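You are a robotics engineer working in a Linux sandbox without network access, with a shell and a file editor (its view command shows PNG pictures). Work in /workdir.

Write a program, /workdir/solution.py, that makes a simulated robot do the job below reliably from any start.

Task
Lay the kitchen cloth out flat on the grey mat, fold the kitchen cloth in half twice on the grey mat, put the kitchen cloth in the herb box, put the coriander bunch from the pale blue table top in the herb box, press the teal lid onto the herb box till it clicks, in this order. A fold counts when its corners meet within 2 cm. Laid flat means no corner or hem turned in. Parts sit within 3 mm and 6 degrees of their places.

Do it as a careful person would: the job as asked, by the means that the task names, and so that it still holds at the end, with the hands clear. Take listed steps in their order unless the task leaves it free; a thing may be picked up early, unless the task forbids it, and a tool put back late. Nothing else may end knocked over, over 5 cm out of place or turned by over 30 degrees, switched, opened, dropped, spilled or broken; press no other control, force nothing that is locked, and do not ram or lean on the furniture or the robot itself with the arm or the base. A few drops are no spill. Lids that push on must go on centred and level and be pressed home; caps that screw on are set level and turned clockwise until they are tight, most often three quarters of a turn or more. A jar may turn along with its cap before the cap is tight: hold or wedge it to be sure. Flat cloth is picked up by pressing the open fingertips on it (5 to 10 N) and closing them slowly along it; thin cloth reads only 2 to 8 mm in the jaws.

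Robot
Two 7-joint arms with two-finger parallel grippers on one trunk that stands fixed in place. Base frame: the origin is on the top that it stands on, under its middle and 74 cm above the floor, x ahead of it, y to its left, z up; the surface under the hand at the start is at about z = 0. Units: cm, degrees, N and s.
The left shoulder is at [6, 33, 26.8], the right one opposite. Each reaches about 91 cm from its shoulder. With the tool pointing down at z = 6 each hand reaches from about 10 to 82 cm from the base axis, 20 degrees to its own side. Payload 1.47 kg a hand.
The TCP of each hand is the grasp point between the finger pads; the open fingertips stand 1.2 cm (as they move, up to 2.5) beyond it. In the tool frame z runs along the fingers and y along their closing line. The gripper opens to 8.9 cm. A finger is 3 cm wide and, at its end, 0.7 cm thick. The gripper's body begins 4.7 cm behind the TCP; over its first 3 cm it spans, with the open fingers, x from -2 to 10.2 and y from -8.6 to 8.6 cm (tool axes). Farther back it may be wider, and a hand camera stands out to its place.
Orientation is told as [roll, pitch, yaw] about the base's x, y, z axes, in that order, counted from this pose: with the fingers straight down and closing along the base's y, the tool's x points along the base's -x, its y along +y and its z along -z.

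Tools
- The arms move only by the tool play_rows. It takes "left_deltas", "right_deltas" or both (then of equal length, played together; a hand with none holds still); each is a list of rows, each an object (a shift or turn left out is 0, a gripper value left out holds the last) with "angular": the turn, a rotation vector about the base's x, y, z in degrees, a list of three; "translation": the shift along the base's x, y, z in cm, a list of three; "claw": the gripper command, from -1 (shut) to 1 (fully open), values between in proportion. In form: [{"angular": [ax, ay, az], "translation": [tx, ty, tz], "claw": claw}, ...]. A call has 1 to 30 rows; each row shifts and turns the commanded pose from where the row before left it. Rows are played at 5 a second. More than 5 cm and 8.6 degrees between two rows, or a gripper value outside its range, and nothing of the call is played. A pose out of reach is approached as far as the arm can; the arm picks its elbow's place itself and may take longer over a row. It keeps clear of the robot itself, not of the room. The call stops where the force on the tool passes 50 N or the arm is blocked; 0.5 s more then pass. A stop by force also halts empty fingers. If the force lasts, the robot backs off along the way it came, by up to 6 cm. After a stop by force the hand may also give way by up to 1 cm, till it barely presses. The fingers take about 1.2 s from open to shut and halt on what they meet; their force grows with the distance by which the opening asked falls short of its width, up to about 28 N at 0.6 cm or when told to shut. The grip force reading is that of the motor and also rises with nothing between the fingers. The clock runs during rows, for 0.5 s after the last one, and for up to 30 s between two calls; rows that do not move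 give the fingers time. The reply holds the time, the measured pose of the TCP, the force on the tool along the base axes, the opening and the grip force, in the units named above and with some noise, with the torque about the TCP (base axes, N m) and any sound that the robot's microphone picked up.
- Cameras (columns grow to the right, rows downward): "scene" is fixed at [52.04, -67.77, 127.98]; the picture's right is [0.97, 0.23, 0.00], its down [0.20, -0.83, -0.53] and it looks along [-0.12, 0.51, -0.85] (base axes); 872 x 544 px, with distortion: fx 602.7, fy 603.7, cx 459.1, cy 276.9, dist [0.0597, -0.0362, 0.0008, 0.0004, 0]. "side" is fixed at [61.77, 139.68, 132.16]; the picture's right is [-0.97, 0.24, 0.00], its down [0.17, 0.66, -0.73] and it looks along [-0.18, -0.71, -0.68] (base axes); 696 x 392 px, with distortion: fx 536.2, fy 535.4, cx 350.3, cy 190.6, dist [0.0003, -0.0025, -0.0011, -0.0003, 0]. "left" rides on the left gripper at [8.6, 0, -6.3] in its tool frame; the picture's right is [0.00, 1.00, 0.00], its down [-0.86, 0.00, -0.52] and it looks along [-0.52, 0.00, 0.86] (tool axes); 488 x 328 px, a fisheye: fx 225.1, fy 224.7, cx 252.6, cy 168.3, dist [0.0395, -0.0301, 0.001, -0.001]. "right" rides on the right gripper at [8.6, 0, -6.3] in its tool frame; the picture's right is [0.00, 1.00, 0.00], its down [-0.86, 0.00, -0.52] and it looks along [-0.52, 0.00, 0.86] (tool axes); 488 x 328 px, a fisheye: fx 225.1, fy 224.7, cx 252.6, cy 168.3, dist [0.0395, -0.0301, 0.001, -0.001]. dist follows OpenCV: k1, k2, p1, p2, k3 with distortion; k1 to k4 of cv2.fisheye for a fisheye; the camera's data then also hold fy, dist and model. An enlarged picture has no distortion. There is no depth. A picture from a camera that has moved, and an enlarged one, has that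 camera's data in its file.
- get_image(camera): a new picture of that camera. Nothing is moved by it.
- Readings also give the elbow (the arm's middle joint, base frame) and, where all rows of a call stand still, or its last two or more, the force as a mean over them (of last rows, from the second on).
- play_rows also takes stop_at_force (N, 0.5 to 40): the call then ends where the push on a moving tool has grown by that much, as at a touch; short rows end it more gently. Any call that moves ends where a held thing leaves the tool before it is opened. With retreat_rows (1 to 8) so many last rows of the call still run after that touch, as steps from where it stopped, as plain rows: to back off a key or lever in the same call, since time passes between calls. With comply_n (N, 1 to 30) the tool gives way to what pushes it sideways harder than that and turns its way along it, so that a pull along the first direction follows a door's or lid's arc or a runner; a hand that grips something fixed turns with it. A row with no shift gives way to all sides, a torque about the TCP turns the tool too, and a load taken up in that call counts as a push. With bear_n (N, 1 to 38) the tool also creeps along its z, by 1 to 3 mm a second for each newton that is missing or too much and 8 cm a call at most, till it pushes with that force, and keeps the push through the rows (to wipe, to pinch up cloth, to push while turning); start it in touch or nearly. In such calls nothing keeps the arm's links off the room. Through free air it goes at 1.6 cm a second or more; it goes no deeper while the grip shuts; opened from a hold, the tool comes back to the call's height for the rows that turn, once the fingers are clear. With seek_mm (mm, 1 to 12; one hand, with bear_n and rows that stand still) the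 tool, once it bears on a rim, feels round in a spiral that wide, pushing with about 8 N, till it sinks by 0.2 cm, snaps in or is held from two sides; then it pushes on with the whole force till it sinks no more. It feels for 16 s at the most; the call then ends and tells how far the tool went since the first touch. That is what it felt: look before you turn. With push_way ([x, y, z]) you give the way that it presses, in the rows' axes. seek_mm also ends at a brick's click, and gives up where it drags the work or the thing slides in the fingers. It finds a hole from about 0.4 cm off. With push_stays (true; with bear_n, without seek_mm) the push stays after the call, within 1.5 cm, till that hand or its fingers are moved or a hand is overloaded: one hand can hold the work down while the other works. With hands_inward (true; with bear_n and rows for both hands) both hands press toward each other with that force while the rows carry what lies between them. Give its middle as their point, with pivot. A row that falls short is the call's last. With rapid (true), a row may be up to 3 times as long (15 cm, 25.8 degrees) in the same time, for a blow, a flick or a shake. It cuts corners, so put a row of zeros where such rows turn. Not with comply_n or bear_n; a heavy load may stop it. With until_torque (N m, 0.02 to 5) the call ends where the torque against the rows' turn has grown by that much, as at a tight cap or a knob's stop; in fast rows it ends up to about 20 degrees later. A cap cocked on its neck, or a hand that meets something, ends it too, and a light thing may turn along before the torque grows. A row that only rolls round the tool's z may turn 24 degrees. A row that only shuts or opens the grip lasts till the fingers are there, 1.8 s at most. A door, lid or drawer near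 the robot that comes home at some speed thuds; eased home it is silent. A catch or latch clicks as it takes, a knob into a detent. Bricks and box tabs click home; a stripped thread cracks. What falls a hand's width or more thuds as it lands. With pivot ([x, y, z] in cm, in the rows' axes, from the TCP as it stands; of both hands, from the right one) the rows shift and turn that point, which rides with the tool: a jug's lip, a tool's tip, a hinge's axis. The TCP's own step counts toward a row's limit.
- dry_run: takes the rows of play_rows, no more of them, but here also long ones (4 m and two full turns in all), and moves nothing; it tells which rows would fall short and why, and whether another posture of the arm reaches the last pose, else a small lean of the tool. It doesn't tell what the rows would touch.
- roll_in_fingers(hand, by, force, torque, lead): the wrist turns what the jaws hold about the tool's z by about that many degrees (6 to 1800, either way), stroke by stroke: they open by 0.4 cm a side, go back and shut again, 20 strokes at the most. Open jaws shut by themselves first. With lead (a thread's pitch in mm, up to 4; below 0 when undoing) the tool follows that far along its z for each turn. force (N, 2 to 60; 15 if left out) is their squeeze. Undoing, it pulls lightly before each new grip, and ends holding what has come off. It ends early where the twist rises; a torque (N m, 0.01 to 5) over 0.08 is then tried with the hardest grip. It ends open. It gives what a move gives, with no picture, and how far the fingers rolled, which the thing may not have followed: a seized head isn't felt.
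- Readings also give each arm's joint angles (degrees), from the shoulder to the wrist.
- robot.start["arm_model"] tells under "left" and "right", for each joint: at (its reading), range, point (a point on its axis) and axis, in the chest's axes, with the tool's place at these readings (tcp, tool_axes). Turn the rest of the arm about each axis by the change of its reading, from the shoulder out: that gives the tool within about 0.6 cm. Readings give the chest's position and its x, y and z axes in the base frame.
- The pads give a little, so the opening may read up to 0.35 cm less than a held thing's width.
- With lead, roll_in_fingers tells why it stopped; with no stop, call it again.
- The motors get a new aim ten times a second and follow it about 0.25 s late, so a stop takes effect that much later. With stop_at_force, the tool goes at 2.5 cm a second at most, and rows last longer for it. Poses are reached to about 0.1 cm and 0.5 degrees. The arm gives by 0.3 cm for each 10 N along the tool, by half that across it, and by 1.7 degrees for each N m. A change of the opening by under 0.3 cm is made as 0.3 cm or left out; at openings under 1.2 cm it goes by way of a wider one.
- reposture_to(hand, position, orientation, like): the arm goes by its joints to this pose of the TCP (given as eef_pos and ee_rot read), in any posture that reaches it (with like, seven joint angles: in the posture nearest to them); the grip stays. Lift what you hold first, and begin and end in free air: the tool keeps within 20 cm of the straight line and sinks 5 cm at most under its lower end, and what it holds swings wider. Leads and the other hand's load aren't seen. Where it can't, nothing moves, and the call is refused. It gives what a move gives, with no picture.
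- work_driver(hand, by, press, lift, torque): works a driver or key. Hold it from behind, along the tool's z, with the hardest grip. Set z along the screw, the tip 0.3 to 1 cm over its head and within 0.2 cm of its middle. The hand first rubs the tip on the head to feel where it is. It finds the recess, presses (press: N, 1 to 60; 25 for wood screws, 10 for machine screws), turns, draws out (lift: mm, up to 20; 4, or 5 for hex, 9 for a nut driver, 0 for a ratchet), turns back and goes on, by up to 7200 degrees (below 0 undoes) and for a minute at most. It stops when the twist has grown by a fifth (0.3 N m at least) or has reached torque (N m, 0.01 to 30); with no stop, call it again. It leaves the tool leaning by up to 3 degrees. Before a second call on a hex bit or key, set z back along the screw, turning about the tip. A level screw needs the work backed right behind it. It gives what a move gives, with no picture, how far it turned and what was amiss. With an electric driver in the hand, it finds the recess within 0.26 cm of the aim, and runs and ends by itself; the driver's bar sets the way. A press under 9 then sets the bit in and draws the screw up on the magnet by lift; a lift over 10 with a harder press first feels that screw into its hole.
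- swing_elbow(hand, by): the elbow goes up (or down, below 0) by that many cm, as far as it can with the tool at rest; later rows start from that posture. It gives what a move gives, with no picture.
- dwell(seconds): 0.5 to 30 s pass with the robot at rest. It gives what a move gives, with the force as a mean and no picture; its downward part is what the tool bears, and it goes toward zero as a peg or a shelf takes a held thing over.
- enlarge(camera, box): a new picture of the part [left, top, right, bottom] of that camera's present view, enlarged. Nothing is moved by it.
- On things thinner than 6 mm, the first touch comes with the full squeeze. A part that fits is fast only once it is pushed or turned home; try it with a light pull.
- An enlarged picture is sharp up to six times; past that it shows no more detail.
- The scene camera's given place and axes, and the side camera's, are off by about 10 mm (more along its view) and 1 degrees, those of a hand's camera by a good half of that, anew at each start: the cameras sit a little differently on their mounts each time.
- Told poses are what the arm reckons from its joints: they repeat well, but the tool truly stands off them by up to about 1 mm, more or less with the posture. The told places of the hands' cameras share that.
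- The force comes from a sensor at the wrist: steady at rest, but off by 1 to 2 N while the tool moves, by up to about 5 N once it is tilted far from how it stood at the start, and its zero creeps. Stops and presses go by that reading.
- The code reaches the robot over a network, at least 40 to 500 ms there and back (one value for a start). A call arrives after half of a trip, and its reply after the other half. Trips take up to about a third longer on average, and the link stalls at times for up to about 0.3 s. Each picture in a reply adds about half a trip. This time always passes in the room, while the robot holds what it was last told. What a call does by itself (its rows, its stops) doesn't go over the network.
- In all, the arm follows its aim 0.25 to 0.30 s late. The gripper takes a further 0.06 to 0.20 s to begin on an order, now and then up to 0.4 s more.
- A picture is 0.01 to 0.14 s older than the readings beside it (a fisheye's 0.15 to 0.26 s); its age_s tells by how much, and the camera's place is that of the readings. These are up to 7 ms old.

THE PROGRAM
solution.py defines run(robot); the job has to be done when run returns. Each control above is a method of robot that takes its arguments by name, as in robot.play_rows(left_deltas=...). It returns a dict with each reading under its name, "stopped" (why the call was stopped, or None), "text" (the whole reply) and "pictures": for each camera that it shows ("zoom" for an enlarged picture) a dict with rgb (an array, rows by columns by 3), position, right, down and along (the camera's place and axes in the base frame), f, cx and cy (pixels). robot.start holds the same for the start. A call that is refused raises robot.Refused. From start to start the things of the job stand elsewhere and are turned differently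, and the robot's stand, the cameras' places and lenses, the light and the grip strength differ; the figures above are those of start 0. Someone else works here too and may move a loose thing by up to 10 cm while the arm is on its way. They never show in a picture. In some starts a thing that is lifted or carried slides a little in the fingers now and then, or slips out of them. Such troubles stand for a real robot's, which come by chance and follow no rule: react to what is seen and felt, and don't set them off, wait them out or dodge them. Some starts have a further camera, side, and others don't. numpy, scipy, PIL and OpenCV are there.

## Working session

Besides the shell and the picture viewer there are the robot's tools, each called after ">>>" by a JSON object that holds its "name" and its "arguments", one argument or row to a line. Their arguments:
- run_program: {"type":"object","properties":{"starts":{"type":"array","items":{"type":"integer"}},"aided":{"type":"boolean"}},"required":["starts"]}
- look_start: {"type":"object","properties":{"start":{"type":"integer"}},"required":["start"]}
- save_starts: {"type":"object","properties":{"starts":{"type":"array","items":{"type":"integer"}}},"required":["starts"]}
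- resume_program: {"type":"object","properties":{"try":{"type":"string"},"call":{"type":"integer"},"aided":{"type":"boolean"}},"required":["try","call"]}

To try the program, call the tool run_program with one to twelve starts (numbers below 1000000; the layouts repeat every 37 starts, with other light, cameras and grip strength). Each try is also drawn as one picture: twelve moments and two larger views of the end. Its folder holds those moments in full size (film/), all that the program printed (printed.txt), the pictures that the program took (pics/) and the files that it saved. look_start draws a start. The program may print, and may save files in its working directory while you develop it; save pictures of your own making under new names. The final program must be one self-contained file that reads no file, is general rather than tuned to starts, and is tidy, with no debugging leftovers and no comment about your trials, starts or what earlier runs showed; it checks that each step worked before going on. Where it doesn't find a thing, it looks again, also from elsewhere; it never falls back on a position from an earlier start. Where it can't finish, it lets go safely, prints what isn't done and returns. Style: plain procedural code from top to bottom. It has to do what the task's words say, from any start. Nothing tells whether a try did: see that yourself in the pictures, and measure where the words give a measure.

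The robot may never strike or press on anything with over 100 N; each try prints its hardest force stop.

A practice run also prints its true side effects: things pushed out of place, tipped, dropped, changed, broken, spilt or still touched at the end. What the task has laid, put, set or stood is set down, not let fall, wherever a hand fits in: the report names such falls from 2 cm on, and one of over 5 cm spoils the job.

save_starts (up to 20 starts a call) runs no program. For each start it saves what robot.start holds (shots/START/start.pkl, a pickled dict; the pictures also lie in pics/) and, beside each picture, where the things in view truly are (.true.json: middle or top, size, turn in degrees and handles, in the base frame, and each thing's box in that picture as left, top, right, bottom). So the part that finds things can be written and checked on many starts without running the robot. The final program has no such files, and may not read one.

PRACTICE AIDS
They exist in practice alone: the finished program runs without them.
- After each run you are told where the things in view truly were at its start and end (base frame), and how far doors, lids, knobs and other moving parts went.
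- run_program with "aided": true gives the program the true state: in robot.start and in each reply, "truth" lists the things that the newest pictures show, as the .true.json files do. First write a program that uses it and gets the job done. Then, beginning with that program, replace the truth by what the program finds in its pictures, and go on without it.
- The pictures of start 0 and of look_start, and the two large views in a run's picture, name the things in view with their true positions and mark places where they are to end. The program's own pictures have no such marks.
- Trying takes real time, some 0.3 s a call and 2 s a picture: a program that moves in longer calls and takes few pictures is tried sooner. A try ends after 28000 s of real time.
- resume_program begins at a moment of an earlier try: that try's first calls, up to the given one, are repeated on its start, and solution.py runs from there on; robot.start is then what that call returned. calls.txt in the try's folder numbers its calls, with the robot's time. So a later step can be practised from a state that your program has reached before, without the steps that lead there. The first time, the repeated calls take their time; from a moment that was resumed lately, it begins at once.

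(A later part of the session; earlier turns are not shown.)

>>> {"name": "resume_program", "arguments": {
  "try": "146_start12",
  "call": 122,
  "aided": true
}}

```text
start 12: the program ran to its end; ended at 313 s after 19 calls; force stops 0; side effects: none; picture: runs/147_start12/film.png
truly, at the start (base frame, cm): kitchen cloth middle [31.5, 40.0, 2.2], its own corners [[27.3, 32.6, 0.5], [36.9, 34.4, 0.1], [30.8, 46.1, 3.9], [19.5, 38.0, 0.1]], 25% lying open; grey mat top [36.4, 8.0, 0.3], turned -90.0 degrees; herb box top [42.0, -26.1, 0.4], turned 46.0 degrees; coriander bunch middle [14.6, -21.3, 1.7], turned -169.0 degrees; herb box middle [42.0, -26.1, 3.5], turned 46.0 degrees; herb box lid middle [52.3, 49.7, 1.8], turned -72.0 degrees
truly, at the end (base frame, cm): kitchen cloth middle [37.9, 17.6, 0.8], its own corners [[35.6, 8.3, 1.1], [35.0, 9.8, 1.8], [30.1, 10.5, 0.4], [31.2, 9.5, 0.6]], 29% lying open; grey mat top [36.4, 8.0, 0.3], turned -90.0 degrees; herb box top [42.0, -26.1, 0.4], turned 46.0 degrees; coriander bunch middle [14.6, -21.3, 1.7], turned -169.0 degrees; herb box middle [42.0, -26.1, 3.5], turned 46.0 degrees; herb box lid middle [52.3, 49.7, 1.8], turned -72.0 degrees; rack post middle [34.4, -45.0, 10.1], turned -90.0 degrees; rack post middle [40.4, -45.0, 10.1], turned -90.0 degrees; rack post middle [28.4, -45.0, 10.1], turned -90.0 degrees; rack post middle [22.4, -45.0, 10.1], turned -90.0 degrees; post holder middle [31.4, -45.0, 1.8], turned -90.0 degrees; yellow basket middle [33.4, -59.5, 3.1], turned 0.0 degrees
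(4.0, 7.0, 10, 0) s 0.65 top 3.6 w 0.71 [-13.6, -11.7, 11.9, 12.1] top 4.6 w 0.32 hang -2.1,-2.3,-15.8 -2.6,-3.1,-13.4 -7.5,0.8,-14.0 -6.7,-0.2,-14.7 spread 6.0 5.9 2.6,-1.2,0.1 2.0,0.3,0.8 -2.9,1.0,-0.6 -1.8,-0.0,-0.4 t 313.0 calls 16
```

>>> {"name": "resume_program", "arguments": {
  "try": "146_start12",
  "call": 122,
  "aided": true
}}

```text
start 12: the program ran to its end; ended at 295 s after 14 calls; force stops 0; side effects: none; picture: runs/148_start12/film.png
truly, at the start (base frame, cm): kitchen cloth middle [31.5, 40.0, 2.2], its own corners [[27.3, 32.6, 0.5], [36.9, 34.4, 0.1], [30.8, 46.1, 3.9], [19.5, 38.0, 0.1]], 25% lying open; grey mat top [36.4, 8.0, 0.3], turned -90.0 degrees; herb box top [42.0, -26.1, 0.4], turned 46.0 degrees; coriander bunch middle [14.6, -21.3, 1.7], turned -169.0 degrees; herb box middle [42.0, -26.1, 3.5], turned 46.0 degrees; herb box lid middle [52.3, 49.7, 1.8], turned -72.0 degrees
truly, at the end (base frame, cm): kitchen cloth middle [37.7, 15.6, 0.8], its own corners [[33.4, 4.8, 0.5], [31.6, 7.7, 1.3], [30.7, 10.2, 0.5], [33.6, 7.7, 0.4]], 29% lying open; grey mat top [36.4, 8.0, 0.3], turned -90.0 degrees; herb box top [42.0, -26.1, 0.4], turned 46.0 degrees; coriander bunch middle [14.6, -21.3, 1.7], turned -169.0 degrees; herb box middle [42.0, -26.1, 3.5], turned 46.0 degrees; herb box lid middle [52.3, 49.7, 1.8], turned -72.0 degrees; rack post middle [34.4, -45.0, 10.1], turned -90.0 degrees; rack post middle [40.4, -45.0, 10.1], turned -90.0 degrees; rack post middle [28.4, -45.0, 10.1], turned -90.0 degrees; rack post middle [22.4, -45.0, 10.1], turned -90.0 degrees; post holder middle [31.4, -45.0, 1.8], turned -90.0 degrees; yellow basket middle [33.4, -59.5, 3.1], turned 0.0 degrees
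(0, 8.9, 10, 0) w 1.04 [-13.9, -12.7, 12.6, 12.7] top 3.5 w 0.32 hang -4.5,1.8,-17.6 -6.1,-2.9,-16.2 -7.1,0.8,-14.4 -4.7,0.1,-16.6 spread 6.0 6.0 1.1,-2.8,-0.2 -0.7,0.1,0.6 -1.6,2.6,-0.2 1.3,0.1,-0.3 t 294.6 calls 11
```

>>> {"name": "resume_program", "arguments": {
  "try": "146_start12",
  "call": 122,
  "aided": true
}}

```text
start 12: the program ran to its end; ended at 297 s after 14 calls; force stops 0; side effects: none; picture: runs/149_start12/film.png
truly, at the start (base frame, cm): kitchen cloth middle [31.5, 40.0, 2.2], its own corners [[27.3, 32.6, 0.5], [36.9, 34.4, 0.1], [30.8, 46.1, 3.9], [19.5, 38.0, 0.1]], 25% lying open; grey mat top [36.4, 8.0, 0.3], turned -90.0 degrees; herb box top [42.0, -26.1, 0.4], turned 46.0 degrees; coriander bunch middle [14.6, -21.3, 1.7], turned -169.0 degrees; herb box middle [42.0, -26.1, 3.5], turned 46.0 degrees; herb box lid middle [52.3, 49.7, 1.8], turned -72.0 degrees
truly, at the end (base frame, cm): kitchen cloth middle [37.8, 15.2, 0.8], its own corners [[33.6, 4.5, 0.5], [32.0, 7.5, 1.7], [31.9, 8.3, 0.4], [32.9, 7.6, 0.4]], 28% lying open; grey mat top [36.4, 8.0, 0.3], turned -90.0 degrees; herb box top [42.0, -26.1, 0.4], turned 46.0 degrees; coriander bunch middle [14.6, -21.3, 1.7], turned -169.0 degrees; herb box middle [42.0, -26.1, 3.5], turned 46.0 degrees; herb box lid middle [52.3, 49.7, 1.8], turned -72.0 degrees; rack post middle [34.4, -45.0, 10.1], turned -90.0 degrees; rack post middle [40.4, -45.0, 10.1], turned -90.0 degrees; rack post middle [28.4, -45.0, 10.1], turned -90.0 degrees; rack post middle [22.4, -45.0, 10.1], turned -90.0 degrees; post holder middle [31.4, -45.0, 1.8], turned -90.0 degrees; yellow basket middle [33.4, -59.5, 3.1], turned 0.0 degrees
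(0, 6.0, 10, 0) w 0.53 [-15.0, -13.2, 13.5, 13.6] top 3.3 w 0.32 hang -4.9,1.1,-17.6 -5.8,-2.4,-15.8 -6.9,0.8,-15.8 -6.1,-0.4,-16.3 spread 4.2 4.2 1.0,-2.5,-0.2 -0.6,0.5,0.9 -0.7,1.3,-0.3 0.3,0.6,-0.3 t 297.4 calls 11
```

```bash
cd /workdir; python3 dev/show.py 147+148+149 hang 3 420; cp /tmp/m.png /tmp/a.png; python3 - <<'E'
import cv2,numpy as np
a=cv2.imread('/tmp/a.png'); b=cv2.resize(cv2.imread('/workdir/runs/146_start12/shape04.png'),(420,420)); cv2.imwrite('/tmp/m.png',np.hstack([b,a]))
E
grep "^SEEN [34]" runs/146_start12/log.txt | cut -c1-250
```

```text
SEEN 3 area 807 [31.9, 24.9] gaps [0.2, 0.1, 0.5, 0.3] diag [40.6, 40.4] [36.5, 7.9] 86.5 (0.96, 2.1, [[48.2, -9.2, 0.5], [22.8, -6.5, 1.2], [24.2, 24.5, 1.4], [49.5, 23.6, 0.4]])
SEEN 4 area 418 [32.2, 12.8] gaps [0.4, 0.5, 0.0, 0.1] diag [34.8, 34.5] [39.6, 8.2] 90.7 (0.51, 1.7, [[33.9, -8.3, 0.7], [34.0, -7.2, 1.6], [33.5, 24.6, 0.9], [33.9, 24.5, 0.6]])
```

View /tmp/m.png

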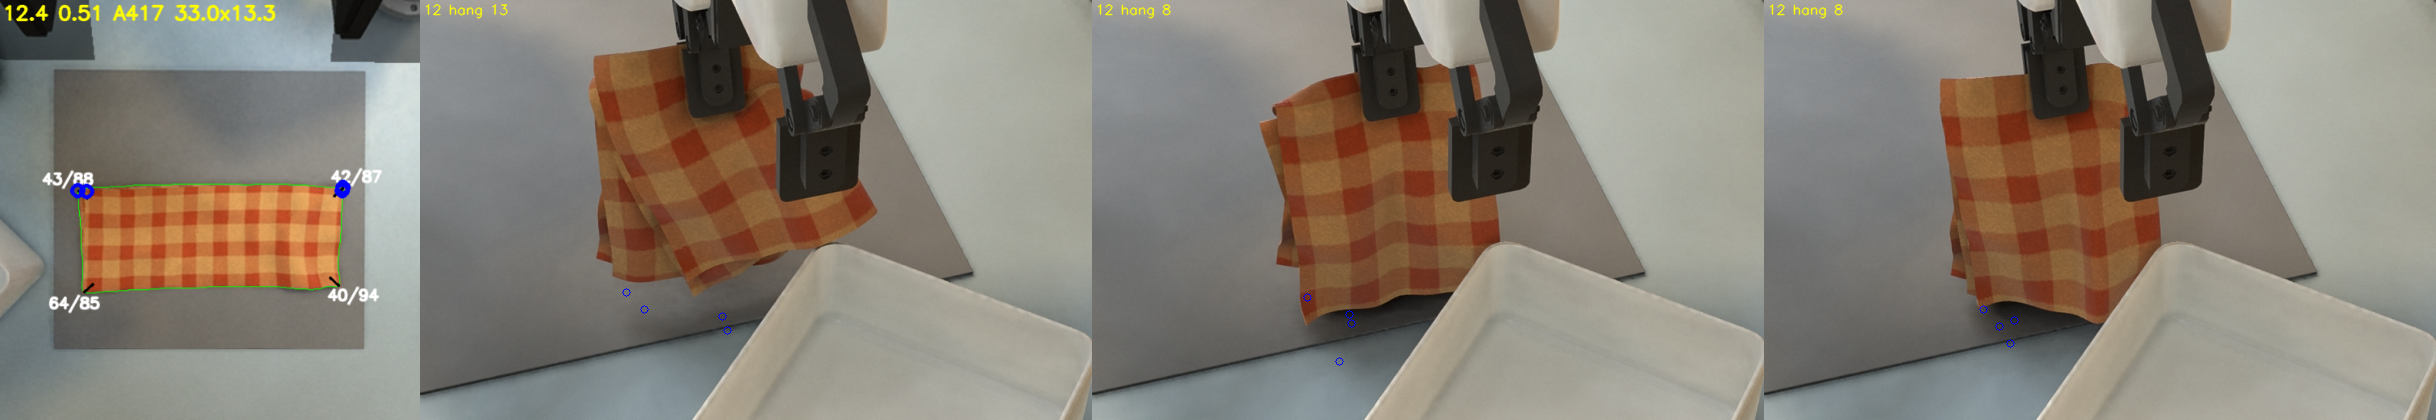

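```bash
cd /workdir/dev; wc -l *.py; cat folds.py
```

```text
    35 air0.py
    21 apex.py
    45 batch.py
    20 build.py
   588 cloth.py
   486 cloth_v2.py
   525 cloth_v3.py
   528 cloth_v4.py
   541 cloth_v5.py
   565 cloth_v6.py
   463 core.py
    72 dbg.py
    54 drive.py
    31 e_fold.py
    32 e_stow.py
    41 e_tuck.py
    64 exp.py
    14 feas.py
    15 fold2log.py
    46 folds.py
    39 folds_v1.py
    23 full.py
    21 hang.py
    34 kin.py
     4 last.py
    74 lib0.py
     7 ls.py
    50 main.py
    10 mont.py
    10 moved.py
    17 notip.py
   295 old_cloth.py
   422 old_core.py
    17 pick.py
    13 q.py
    12 quad.py
    13 shapes.py
    22 show.py
    94 sight.py
    53 study.py
    24 tb.py
   276 things.py
   261 things_v1.py
    24 tipeval.py
    27 tipsdbg.py
    25 tipshow.py
    17 tri.py
    10 tri2.py
    14 undef.py
    19 vtest.py
    44 x0.py
    28 x1.py
    13 zoomc.py
  6198 total
from cloth import *


def tip_pose(hand, xy, z, yaw, lean=0.0, roll=0.0):
    """The shut fingertips at this place; the hand leans along its closing line and rolls about it."""
    pose = aim(hand, xy, z + 2.5, *yaw_and_lean(Rotation.from_euler("ZXY", [yaw, lean, roll], degrees=True)))
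    pose[:3] = np.r_[xy, z] - finger_reach(0) * axes_of(pose)[:, 2]
    return pose


def fold_lengthwise(box):
    """Pinch up both ends of the long middle line and trail the two hanging halves down on to the mat, one on the other."""
    turn, gap, hang = wrap(box["angle"] - 90, 180), box["size"][0] - 3.2, box["size"][1] / 2 - 2.2
    start = now["mat"]["centre"] * [0, 1] + [17, 0]

    def both(middle, z, turn=0.0, lean=0.0):
        return {hand: tip_pose(hand, middle - INWARD[hand] * (gap - 0.3) / 2 * towards(90 + turn), z, FACING[hand] + turn,
                               -INWARD[hand] * lean) for hand in HANDS}

    pinch({hand: grip_pose(hand, box["centre"] - INWARD[hand] * gap / 2 * towards(90 + turn), FACING[hand] + turn, 4.4, 360)
           for hand in HANDS}, 4.4)
    move(through([both(box["centre"], hang + 5, turn), both(start, hang + 4, 0, 30)]), speed=12)
    rest(1)
    need_hold(HANDS)
    slope = ((1, hang + 1.3, 30), (19, hang - 1.5, 25), (25, 4, 25), (28, 1.3, 35))
    move(through([both(start + [run, 0], z, 0, lean) for run, z, lean in slope]), speed=14)
    let_go(HANDS, 1.5)


def fold_across(box):
    """Pinch up both layers at the middle of the strip and trail the two hanging halves down on to the mat."""
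    yaw, start = wrap(box["angle"] - 90, 180) - 180, now["mat"]["centre"] + [2, -17]
    pinch({"left": grip_pose("left", box["centre"], yaw, FULL_WIDTH, 360)}, FULL_WIDTH)
    move({"left": [tip_pose("left", box["centre"], 17, yaw), tip_pose("left", start, 16, -180, 20)]}, speed=10)
    rest(1)
    need_hold(["left"])
    slope = ((1, 13.3, 20), (16.5, 10.0, 20), (25.5, 4, 22), (30, 1.5, 25))
    move({"left": [tip_pose("left", start + [0, run], z, -180, lean) for run, z, lean in slope]}, speed=14)
    let_go(["left"], 2.0)


def lies_folded(shape, folds):
    """Whether the cloth lies on the mat, folded so often; corners that do not meet show as an outline too large or too small."""
    size = np.divide(CLOTH_SIZE, (folds, 2))
    return (np.all(shape["size"] < size + (1.45, 1.35)) and np.all(shape["box"]["size"] > size - (1.0, 0.7))
            and on_mat(shape["box"], 20))
```

```bash
cd /workdir/dev; cat core.py; cat e_fold.py
```

```text
import cv2
import numpy as np
from scipy import ndimage, optimize
from scipy.spatial.transform import Rotation

HANDS = ("left", "right")
DOWN = np.diag([-1.0, 1.0, -1.0])
WRIST = 24.7
FULL_WIDTH = 8.9
HAND_BALLS = np.array([[0, 0, 0.5, 2.8], [0, 3, -6, 4.0], [0, -3, -6, 4.0], [8.6, 0, -6.3, 2.8], [-0.5, 0, -12, 5.5],
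                       [0, 0, -19, 5.0], [0, 0, -25, 5.5]])
STILL = {"translation": [0.0, 0.0, 0.0]}
now = {"claw": dict.fromkeys(HANDS, 1.0)}


class Trouble(Exception):
    pass


class Clash(Trouble):
    pass


def unit(v):
    v = np.asarray(v, float)
    return v / max(np.linalg.norm(v), 1e-9)


def heading(v):
    return np.degrees(np.arctan2(v[1], v[0]))


def towards(angle):
    return np.array([np.cos(np.radians(angle)), np.sin(np.radians(angle))])


def wrap(angle, period=360.0):
    return (angle + period / 2) % period - period / 2


def axes_of(pose):
    lean = Rotation.from_rotvec([pose[5], -pose[4], 0], degrees=True)
    return (lean * Rotation.from_euler("z", pose[3], degrees=True)).as_matrix() @ DOWN


def shoulder(hand):
    return np.add(now["model"][hand]["point"][0], now["reading"]["chest position"])


def bearing(hand, xy):
    return heading(np.asarray(xy[:2]) - shoulder(hand)[:2])


def yaw_and_lean(turn):
    fingers = turn.apply([0, 0, -1.0])
    lean = unit(fingers[:2]) * np.degrees(np.arccos(np.clip(-fingers[2], -1, 1)))
    upright = Rotation.from_rotvec([lean[1], -lean[0], 0], degrees=True).inv() * turn
    return heading(upright.apply([1.0, 0, 0])), lean


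def pose_of(hand):
    reading = now["reading"]
    place = np.array(reading[hand + "_eef_pos"], float)
    yaw, lean = yaw_and_lean(Rotation.from_euler("xyz", reading[hand + "_ee_rot"], degrees=True))
    wrist = reading[hand + "_joint angles"][6] * np.sign(now["model"][hand]["axis"][6][2])
    guess = bearing(hand, place) + wrist - 180
    return np.r_[place, guess + wrap(yaw - guess), lean]


def span(hand, pose):
    fingers = axes_of(pose)[:, 2]
    arm = pose[:3] - WRIST * fingers - shoulder(hand)
    return np.linalg.norm(arm - 7.6 * unit(arm - fingers * (arm @ fingers)))


def aim(hand, xy, z, yaw, lean=(0, 0), period=360.0):
    middle = bearing(hand, xy) - 180
    pose = np.r_[xy[0], xy[1], z, middle + wrap(yaw - middle, period), lean]
    outward = towards(bearing(hand, xy))
    for _ in range(45):
        length = span(hand, pose)
        if 20 < length < 61:
            break
        pose[4:] += outward if length >= 61 else -outward
    return pose


def arm_balls(hand, pose):
    """Balls (x, y, z, radius) that cover the hand and the forearm, with the elbow up."""
    axes, base = axes_of(pose), shoulder(hand)
    arm = pose[:3] - WRIST * axes[:, 2] - base
    wrist = arm - 7.6 * unit(arm - axes[:, 2] * (arm @ axes[:, 2]))
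    length = np.linalg.norm(wrist)
    along = np.clip((length ** 2 + 29.8 ** 2 - 35.1 ** 2) / (2 * length), -29.8, 29.8)
    elbow = unit(wrist) * along + unit([0, 0, 1] - unit(wrist) * unit(wrist)[2]) * np.sqrt(29.8 ** 2 - along ** 2)
    forearm = np.c_[base + np.linspace(wrist, elbow, 5), np.full(5, 5.7)]
    return np.vstack([np.c_[pose[:3] + HAND_BALLS[:, :3] @ axes.T, HAND_BALLS[:, 3]], forearm])


def gap_between(first, second):
    return np.min(np.linalg.norm(first[:, None, :3] - second[None, :, :3], axis=2) - first[:, 3:] - second[:, 3])


def clearance(left_poses, right_poses):
    return min(gap_between(arm_balls("left", left), arm_balls("right", right))
               for left, right in zip(left_poses, right_poses))


def strain(hand, pose):
    """How awkward a pose is: 0 for an easy one, 1 and more for one to avoid."""
    twist = max(0, abs(pose[3] - bearing(hand, pose) + 180) - 100) / 35
    return twist ** 2 + np.abs(axes_of(pose)[2, :2]) @ [1.5, 5]


def raised(pose, z):
    return np.r_[pose[:2], z, pose[3:]]


def claw_for(width):
    return float(np.clip(2 * width / FULL_WIDTH - 1, -1, 1))


def play(rows, **options):
    count = len(next(iter(rows.values())))
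    for first in range(0, count, 30):
        part = {hand + "_deltas": steps[first:first + 30] for hand, steps in rows.items()}
        now["reading"] = now["robot"].play_rows(**part, **options)
        now["claw"].update({hand: row["claw"] for hand, steps in rows.items() for row in steps if "claw" in row})
        if now["reading"]["stopped"]:
            break
    return now["reading"]["stopped"]


def move(paths, speed=24.0, widths=None, **options):
    """Take the hands through their lists of poses in step."""
    count = max(map(len, paths.values()))
    paths = {hand: np.vstack([pose_of(hand), *path, *[path[-1]] * (count - len(path))]) for hand, path in paths.items()}
    legs = np.array([np.diff(path, axis=0) for path in paths.values()])
    turn = np.abs(legs[:, :, 3]) + np.linalg.norm(legs[:, :, 4:], axis=2)
    cost = np.maximum(np.linalg.norm(legs[:, :, :3], axis=2) * 5 / speed, turn / 8.3).max(axis=0)
    marks = np.r_[0, np.cumsum(cost + 1e-6)]
    ticks = np.linspace(0, marks[-1], int(np.ceil(marks[-1])) + 1)
    poses = {hand: np.stack([np.interp(ticks, marks, column) for column in path.T], axis=1)
             for hand, path in paths.items()}
    both = [poses.get(hand, [pose_of(hand)] * len(ticks)) for hand in HANDS]
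    if clearance(*both) < min(0, clearance(both[0][:1], both[1][:1])) - 0.5:
        raise Clash("the arms are in each other's way")
    rows = {hand: [] for hand in paths}
    for hand in paths:
        for before, after in zip(poses[hand], poses[hand][1:]):
            turn = Rotation.from_matrix(axes_of(after) @ axes_of(before).T).as_rotvec(degrees=True)
            row = {"translation": (after[:3] - before[:3]).tolist(), "angular": turn.tolist()}
            if widths and hand in widths:
                row["claw"] = claw_for(widths[hand])
            rows[hand].append(row)
    stopped = play(rows, **options)
    if stopped and "left the tool" in stopped and count == 1:
        move({hand: path[-1:] for hand, path in paths.items()}, speed, widths, **options)
    elif stopped and not options:
        raise Trouble(stopped)


def travel(goals, height=14.0, width=None):
    """Go up to a safe height, across, and down to the goal of each hand."""
    paths = {}
    for hand, goal in goals.items():
        here = pose_of(hand)
        start = here if here[2] > height else aim(hand, here, height, here[3], here[4:])
        end = goal if goal[2] > height else aim(hand, goal, height, goal[3], goal[4:])
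        paths[hand] = [start, *way_round(hand, start, end), goal]
    widths = None if width is None else dict.fromkeys(goals, width)
    for first in (paths, *({hand: path} for hand, path in paths.items())):
        try:
            move(first, widths=widths)
        except Clash:
            continue
        for hand in paths.keys() - first.keys():
            move({hand: paths[hand]}, widths=widths)
        return
    raise Clash("the arms are in each other's way")


def way_round(hand, start, end):
    """Poses from start to end that keep their distance from the hand's own shoulder."""
    base = shoulder(hand)[:2]
    least = min(24.0, *(np.linalg.norm(pose[:2] - base) for pose in (start, end)))
    poses = np.linspace(start, end, 7)[1:]
    for pose in poses:
        pose[:2] = base + unit(pose[:2] - base) * max(least, np.linalg.norm(pose[:2] - base))
    return poses


def set_jaws(hands, width):
    play({hand: [{"claw": claw_for(width)}] for hand in hands})


def rest(seconds):
    now["reading"] = now["robot"].dwell(seconds=seconds)


def backed(pose, distance):
    return np.r_[pose[:3] - distance * axes_of(pose)[:, 2], pose[3:]]


def width_of(hand):
    return now["reading"][hand + "_width"]


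def force_on(hand):
    return np.array(now["reading"][hand + "_wrist_force"])


def settle_posture(hand, pose, wrist=None):
    """Go to a pose by the joints, into a posture with the elbow up; stays put where the robot finds no such way."""
    side, angle = np.sign(now["model"][hand]["axis"][0][2]), bearing(hand, backed(pose, WRIST))
    joints = [side * angle, 0, 0, 110, *(wrist or (0, 90, side * (angle - pose[3] - 180)))]
    turn = Rotation.from_matrix(axes_of(pose) @ DOWN).as_euler("xyz", degrees=True)
    try:
        now["reading"] = now["robot"].reposture_to(hand=hand, position=pose[:3].tolist(), orientation=turn.tolist(),
                                                   like=[float(joint) for joint in joints])
    except now["robot"].Refused:
        rest(0.5)


def project(picture, points):
    rays = np.asarray(points, float) - picture["position"]
    x, y, z = (rays @ picture[axis] for axis in ("right", "down", "along"))
    if picture.get("model") == "fisheye":
        radius = np.maximum(np.hypot(x, y), 1e-9)
        angle = np.arctan2(radius, z)
        scale = angle * np.polyval([*picture["dist"][3::-1], 1], angle ** 2) / radius
        scale = np.where(angle < 1.15, scale, 1e3)
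        u, v = x * scale, y * scale
    else:
        z = np.maximum(z, 1e-3)
        u, v = x / z, y / z
        if picture.get("model") == "radial":
            k1, k2, p1, p2, k3 = picture["dist"]
            r2 = np.minimum(u * u + v * v, 2)
            gain = np.polyval([k3, k2, k1, 1], r2)
            u, v = u * gain + 2 * p1 * u * v + p2 * (r2 + 2 * u * u), v * gain + p1 * (r2 + 2 * v * v) + 2 * p2 * u * v
    return np.stack([picture["f"] * u + picture["cx"], picture.get("fy", picture["f"]) * v + picture["cy"]], axis=-1)


def snap(camera):
    return now["robot"].get_image(camera=camera)["pictures"][camera]


CAMERA_IN_TOOL = np.array([8.6, 0.0, -6.3])
MAT_SIZE = (39.0, 35.0)
MAT_Z = 0.3


def corrected(picture, error=None):
    error = now["camera_error"][picture["hand"]] if error is None else error
    axes = np.stack([picture["right"], picture["down"], picture["along"]], axis=1)
    turned = axes @ Rotation.from_rotvec(error[3:], degrees=True).as_matrix()
    return dict(picture, position=picture["position"] + axes @ error[:3],
                right=turned[:, 0], down=turned[:, 1], along=turned[:, 2])


def sample(picture, points):
    """Colours at world points, and which of those points the picture shows."""
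    pixels = project(picture, points).astype(np.float32)
    u, v = pixels[..., 0], pixels[..., 1]
    height, width = picture["rgb"].shape[:2]
    colours = cv2.remap(picture["rgb"].astype(np.float32), u, v, cv2.INTER_LINEAR, borderMode=cv2.BORDER_REPLICATE)
    rays = np.asarray(points, float) - picture["position"]
    side, low, deep = (rays @ picture[axis] for axis in ("right", "down", "along"))
    fingers = (low > 0.17 * deep) & (np.abs(side) > 0.35 * deep) | (low > 0.62 * deep)
    return colours, (u > 1) & (u < width - 2) & (v > 1) & (v < height - 2) & ~fingers


def plane_view(picture, centre, half, step, origin, axes):
    """The picture laid out on a square of a plane; rows run along the plane's first axis and columns along its second."""
    ticks = np.arange(-half, half + step / 2, step)
    xy = np.stack(np.meshgrid(centre[0] + ticks, centre[1] + ticks, indexing="ij"), axis=-1)
    colours, seen = sample(picture, origin + xy @ axes)
    return {"rgb": colours, "seen": seen, "xy": xy, "step": step, "picture": picture}


def top_view(picture, centre, half, z, step):
    return plane_view(picture, centre, half, step, np.array([0, 0, z]), np.eye(3)[:2])


def tones(rgb):
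    """Log brightness, red over blue, and red over green."""
    logs = np.log(rgb + 8.0)
    return logs.mean(axis=-1), logs[..., 0] - logs[..., 2], logs[..., 0] - logs[..., 1]


def frame_of(angle):
    return np.array([towards(angle), towards(angle + 90)])


def side_points(size, margin, spacing):
    """Points along the sides of a centred rectangle, their outward normals and the numbers of their sides."""
    points, normals, sides = [], [], []
    for side, normal in enumerate(np.array([[1.0, 0], [0, 1], [-1, 0], [0, -1]])):
        reach = size[1 - side % 2] / 2 - margin
        for along in np.arange(-reach, reach + 1e-6, spacing):
            points.append(normal * size[side % 2] / 2 + along * np.abs(normal[::-1]))
            normals.append(normal)
            sides.append(side)
    return np.array(points), np.array(normals), np.array(sides)


def match_rectangle(view, field, size, gap):
    """Centre, turn and score of the rectangles across whose sides the field falls most evenly: one for each turn, best first."""
    step, found = view["step"], []
    points, normals, sides = side_points(size, 1.5, 1.5)
    pad = int(np.hypot(*size) / 2 / step + gap / step + 2)
    padded = np.pad(np.where(view["seen"], field, np.nan), pad, constant_values=np.nan).astype(np.float32)
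    count = field.shape[0]
    for angle in range(0, 180, 3):
        totals = np.zeros((4, count, count), np.float32)
        inner = np.round((points - gap * normals) @ frame_of(angle) / step).astype(int) + pad
        outer = np.round((points + gap * normals) @ frame_of(angle) / step).astype(int) + pad
        for (a, b), (c, d), side in zip(inner, outer, sides):
            drop = padded[a:a + count, b:b + count] - padded[c:c + count, d:d + count]
            totals[side] += np.nan_to_num(np.clip(drop, -1, 1)) / np.sum(sides == side)
        score = (totals.mean(axis=0) + totals.min(axis=0)) / 2
        index = np.unravel_index(np.argmax(score), score.shape)
        found.append((view["xy"][index], float(angle), float(score[index])))
    return sorted(found, key=lambda entry: -entry[2])


def edge_points(picture, field_of, centre, angle, size, z, reach, least):
    """World points at which the field falls most steeply across the sides of a rectangle, with their sides."""
    points, normals, sides = side_points(size, 2.5, 0.5)
    offsets = np.arange(-reach, reach + 0.01, 0.05)
    lines = centre + (points[:, None] + offsets[None, :, None] * normals[:, None]) @ frame_of(angle)
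    colours, seen = sample(picture, np.dstack([lines, np.full(lines.shape[:2], z)]))
    field = ndimage.gaussian_filter1d(field_of(colours), 1.0, axis=0)
    fall = -ndimage.gaussian_filter1d(field, 4.0, axis=1, order=1) * 10
    peak = fall.argmax(axis=1)
    rows = np.arange(len(peak))
    good = seen.all(axis=1) & (fall[rows, peak] > least) & (peak > 2) & (peak < len(offsets) - 3)
    return np.c_[lines[rows, peak], np.full(len(rows), z)][good], sides[good]


def side_misfit(points, sides, centre, angle, size):
    local = (points[:, :2] - centre) @ frame_of(angle).T
    return local[np.arange(len(sides)), sides % 2] * np.where(sides < 2, 1, -1) - np.asarray(size)[sides % 2] / 2


def softened(misfit, slack):
    """Misfits with the large ones played down, for a fit that stray points do not pull off."""
    return np.sign(misfit) * slack * np.sqrt(np.log1p((misfit / slack) ** 2))


def to_plane(picture, rays, z):
    """Where rays, given in the camera's own axes, meet the plane at height z."""
    ways = rays @ np.stack([picture["right"], picture["down"], picture["along"]])
    return picture["position"] + ways * ((z - picture["position"][2]) / ways[:, 2:])


def rays_to(picture, points):
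    return (points - picture["position"]) @ np.stack([picture["right"], picture["down"], picture["along"]], axis=1)


def mat_field(rgb):
    """High on the dark grey of the mat and low on the pale blue around it."""
    light, warm, _ = tones(rgb)
    return (np.clip(warm, -0.5, 0.4) - light) / 0.25


def spot_mat(picture):
    view = top_view(picture, picture["position"], 60, MAT_Z, 0.8)
    field = cv2.GaussianBlur(mat_field(view["rgb"]), (0, 0), 0.6)
    return match_rectangle(view, field, MAT_SIZE, 1.3)[0]


def calibrate(pictures, centre, angle):
    """Fit the mat's rectangle and the mounting errors of both hand cameras to the mat's edges in several views."""
    spread = np.tile([0.4, 0.4, 0.4, 0.5, 0.5, 0.5], 2)
    values = np.r_[centre, angle, MAT_SIZE, np.zeros(12)]

    def camera(picture, values):
        return corrected(picture, values[5:].reshape(2, 6)[HANDS.index(picture["hand"])])

    def misfit(values, edges, slack):
        off = np.concatenate([side_misfit(to_plane(camera(picture, values), rays, MAT_Z), sides, values[:2], values[2],
                                          values[3:5]) for picture, rays, sides in edges])
        return np.r_[softened(off, slack), 0.3 * values[5:] / spread, values[3:5] - MAT_SIZE]

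    for reach, slack in ((3.0, 0.5), (1.4, 0.15), (0.8, 0.08)):
        edges = []
        for picture in pictures:
            view = camera(picture, values)
            points, sides = edge_points(view, mat_field, values[:2], values[2], values[3:5], MAT_Z, reach, 0.3)
            edges.append((picture, rays_to(view, points), sides))
        fit = optimize.least_squares(misfit, values, args=(edges, slack), x_scale="jac")
        values = fit.x
    now["camera_error"] = dict(zip(HANDS, values[5:].reshape(2, 6)))
    return {"centre": values[:2], "angle": values[2], "size": values[3:5], "misfit": np.median(np.abs(fit.fun))}


def view_pose(hand, xy, height, yaw=180.0, lean=15.0):
    """A pose of the hand, as near as the arm gets, with its camera at this height over the place."""
    tilt = -lean * towards(yaw)
    offset = axes_of(np.r_[0, 0, 0, yaw, tilt]) @ CAMERA_IN_TOOL
    place = np.asarray(xy[:2]) - offset[:2]
    radius = np.linalg.norm(place - shoulder(hand)[:2])
    place = place + towards(bearing(hand, place)) * (np.clip(radius, 21, 68) - radius)
    return aim(hand, place, height - offset[2], yaw, tilt)


def shoot(hand, centre=None, half=None, z=0.0):
    """A picture from the hand's camera: all of its view, or enlarged on a square of the table."""
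    if half is None:
        return dict(snap(hand), hand=hand)
    pose = pose_of(hand)
    axes = axes_of(pose)
    lens = dict(now["lenses"][hand], position=pose[:3] + axes @ CAMERA_IN_TOOL, right=axes[:, 1],
                down=axes @ [-0.856, 0, -0.516], along=axes @ [-0.516, 0, 0.856])
    ring = [[*(np.asarray(centre[:2]) + 1.05 * half * towards(angle)), z] for angle in range(0, 360, 15)]
    pixels = np.clip(project(lens, ring), 0, lens["rgb"].shape[1::-1])
    box = [int(v) for v in (*pixels.min(axis=0), *pixels.max(axis=0))]
    return dict(now["robot"].enlarge(camera=hand, box=box)["pictures"]["zoom"], hand=hand)


def park_pose(hand, work=None):
    """A place for the idle hand, high beside the mat and clear of where the other one works."""
    middle = now["mat"]["centre"][1]
    work = middle if work is None else work[1]
    return aim(hand, [36, max(middle + 36, 42) if hand == "left" else min(middle - 36, work - 36, -10)], 33, -180)


def other(hand):
    return HANDS[1 - HANDS.index(hand)]


def hand_for(xy):
    return "left" if xy[1] > now["mat"]["centre"][1] - 10 else "right"


def look(hand, centre, half=None, z=MAT_Z, height=38.0, yaw=180.0):
    """Park the other hand, bring this one over the place and take a picture of it."""
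    goals = {other(hand): park_pose(other(hand), centre), hand: view_pose(hand, centre, height, yaw)}
    travel(goals, width=FULL_WIDTH)
    for arm, goal in goals.items():
        if abs(now["reading"][arm + "_joint angles"][2]) > 55:
            settle_posture(arm, goal)
    return shoot(hand, centre, half, z)


def survey():
    """Bring both arms into a posture with the elbows up, find the mat and true up the hand cameras on its edges."""
    pictures = []
    for hand, y in (("left", 42), ("right", -10)):
        settle_posture(hand, aim(hand, [40, y], 45, -180, (20, 0)))
    for hand in HANDS:
        pictures.append(shoot(hand))
    centre, angle, score = max(map(spot_mat, pictures), key=lambda found: found[2])
    now["mat"] = {"centre": centre}
    views = []
    for hand in HANDS:
        middle = bearing(hand, centre) - 180
        for turn, height in ((-100, 36), (0, 38), (100, 32)):
            views.append(look(hand, centre, 28, height=height, yaw=middle + turn))
    now["mat"] = calibrate(pictures + views, centre, angle)
    return pictures
import sys; sys.path.insert(0,'/workdir/dev')
from drive import *
def rel(o=None): c=oc(); return ' '.join('%.1f,%.1f,%.1f'%tuple(p) for p in c-(c.mean(0) if o is None else o))
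H='left'
def close(a,b,force=10,step=.5):
    play({H:[STILL]*2},bear_n=force)
    n=int(np.ceil((a-b)/step))
    play({H:[{'claw':claw_for(w),'translation':[0.02*(-1)**i,0,0.001]} for i,w in enumerate(np.linspace(a,b,n+1)[1:])]+[{'claw':claw_for(b)}]},bear_n=force)
def fold(box,seed,wide,force,off):
    yaw=wrap(box['angle']-90,180)-180; place=box['centre']+[off,0]
    start=now['mat']['centre']+[2,-17]
    if seed:
        cloth.come_down({H:grip_pose(H,place,yaw,seed,360)},seed); close(seed,0,force); note('s',width_of(H))
        move({H:[raised(pose_of(H),pose_of(H)[2]+1.5)]},speed=8); set_jaws([H],wide); note('top',tr()['top_z'])
        move({H:[grip_pose(H,place,yaw,wide,360)]},speed=8)
    else: cloth.come_down({H:grip_pose(H,place,yaw,wide,360)},wide)
    close(wide,0,force); note('w',width_of(H),r1(oc()[:,1]-place[1]),'top',tr()['top_z'])
    move({H:[tip_pose(H,place,17,yaw),tip_pose(H,start,16,-180,20)]},speed=10); rest(1)
    note('w',width_of(H),'hang',rel(pose_of(H)[:3])); peek('hang',start,12,z=10)
    slope=((1,13.3,20),(16.5,10,20),(25.5,4,22),(30,1.5,25))
    move({H:[tip_pose(H,start+[0,run],z,-180,lean) for run,z,lean in slope]},speed=14)
    let_go([H],2.0)
V=[(4.0,7.0,10,0),(0,8.9,10,0),(0,6.0,10,0)]
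def run(robot):
    m=resume(robot); LOG['cap']=30; v=V[variant()%len(V)]; note(v)
    try:
        c=oc()[:,:2]; e=c[c[:,1]>m[1]].mean(0)-c[c[:,1]<m[1]].mean(0); a=heading(e)
        fold({'centre':c.mean(0)+6.3*towards(a-90),'angle':a},*v); note(spr(),rel())
    except Cap: note('CAP')
    except Exception as e: note('EXC',repr(e)[:90]); log(traceback.format_exc())
    finish()
```

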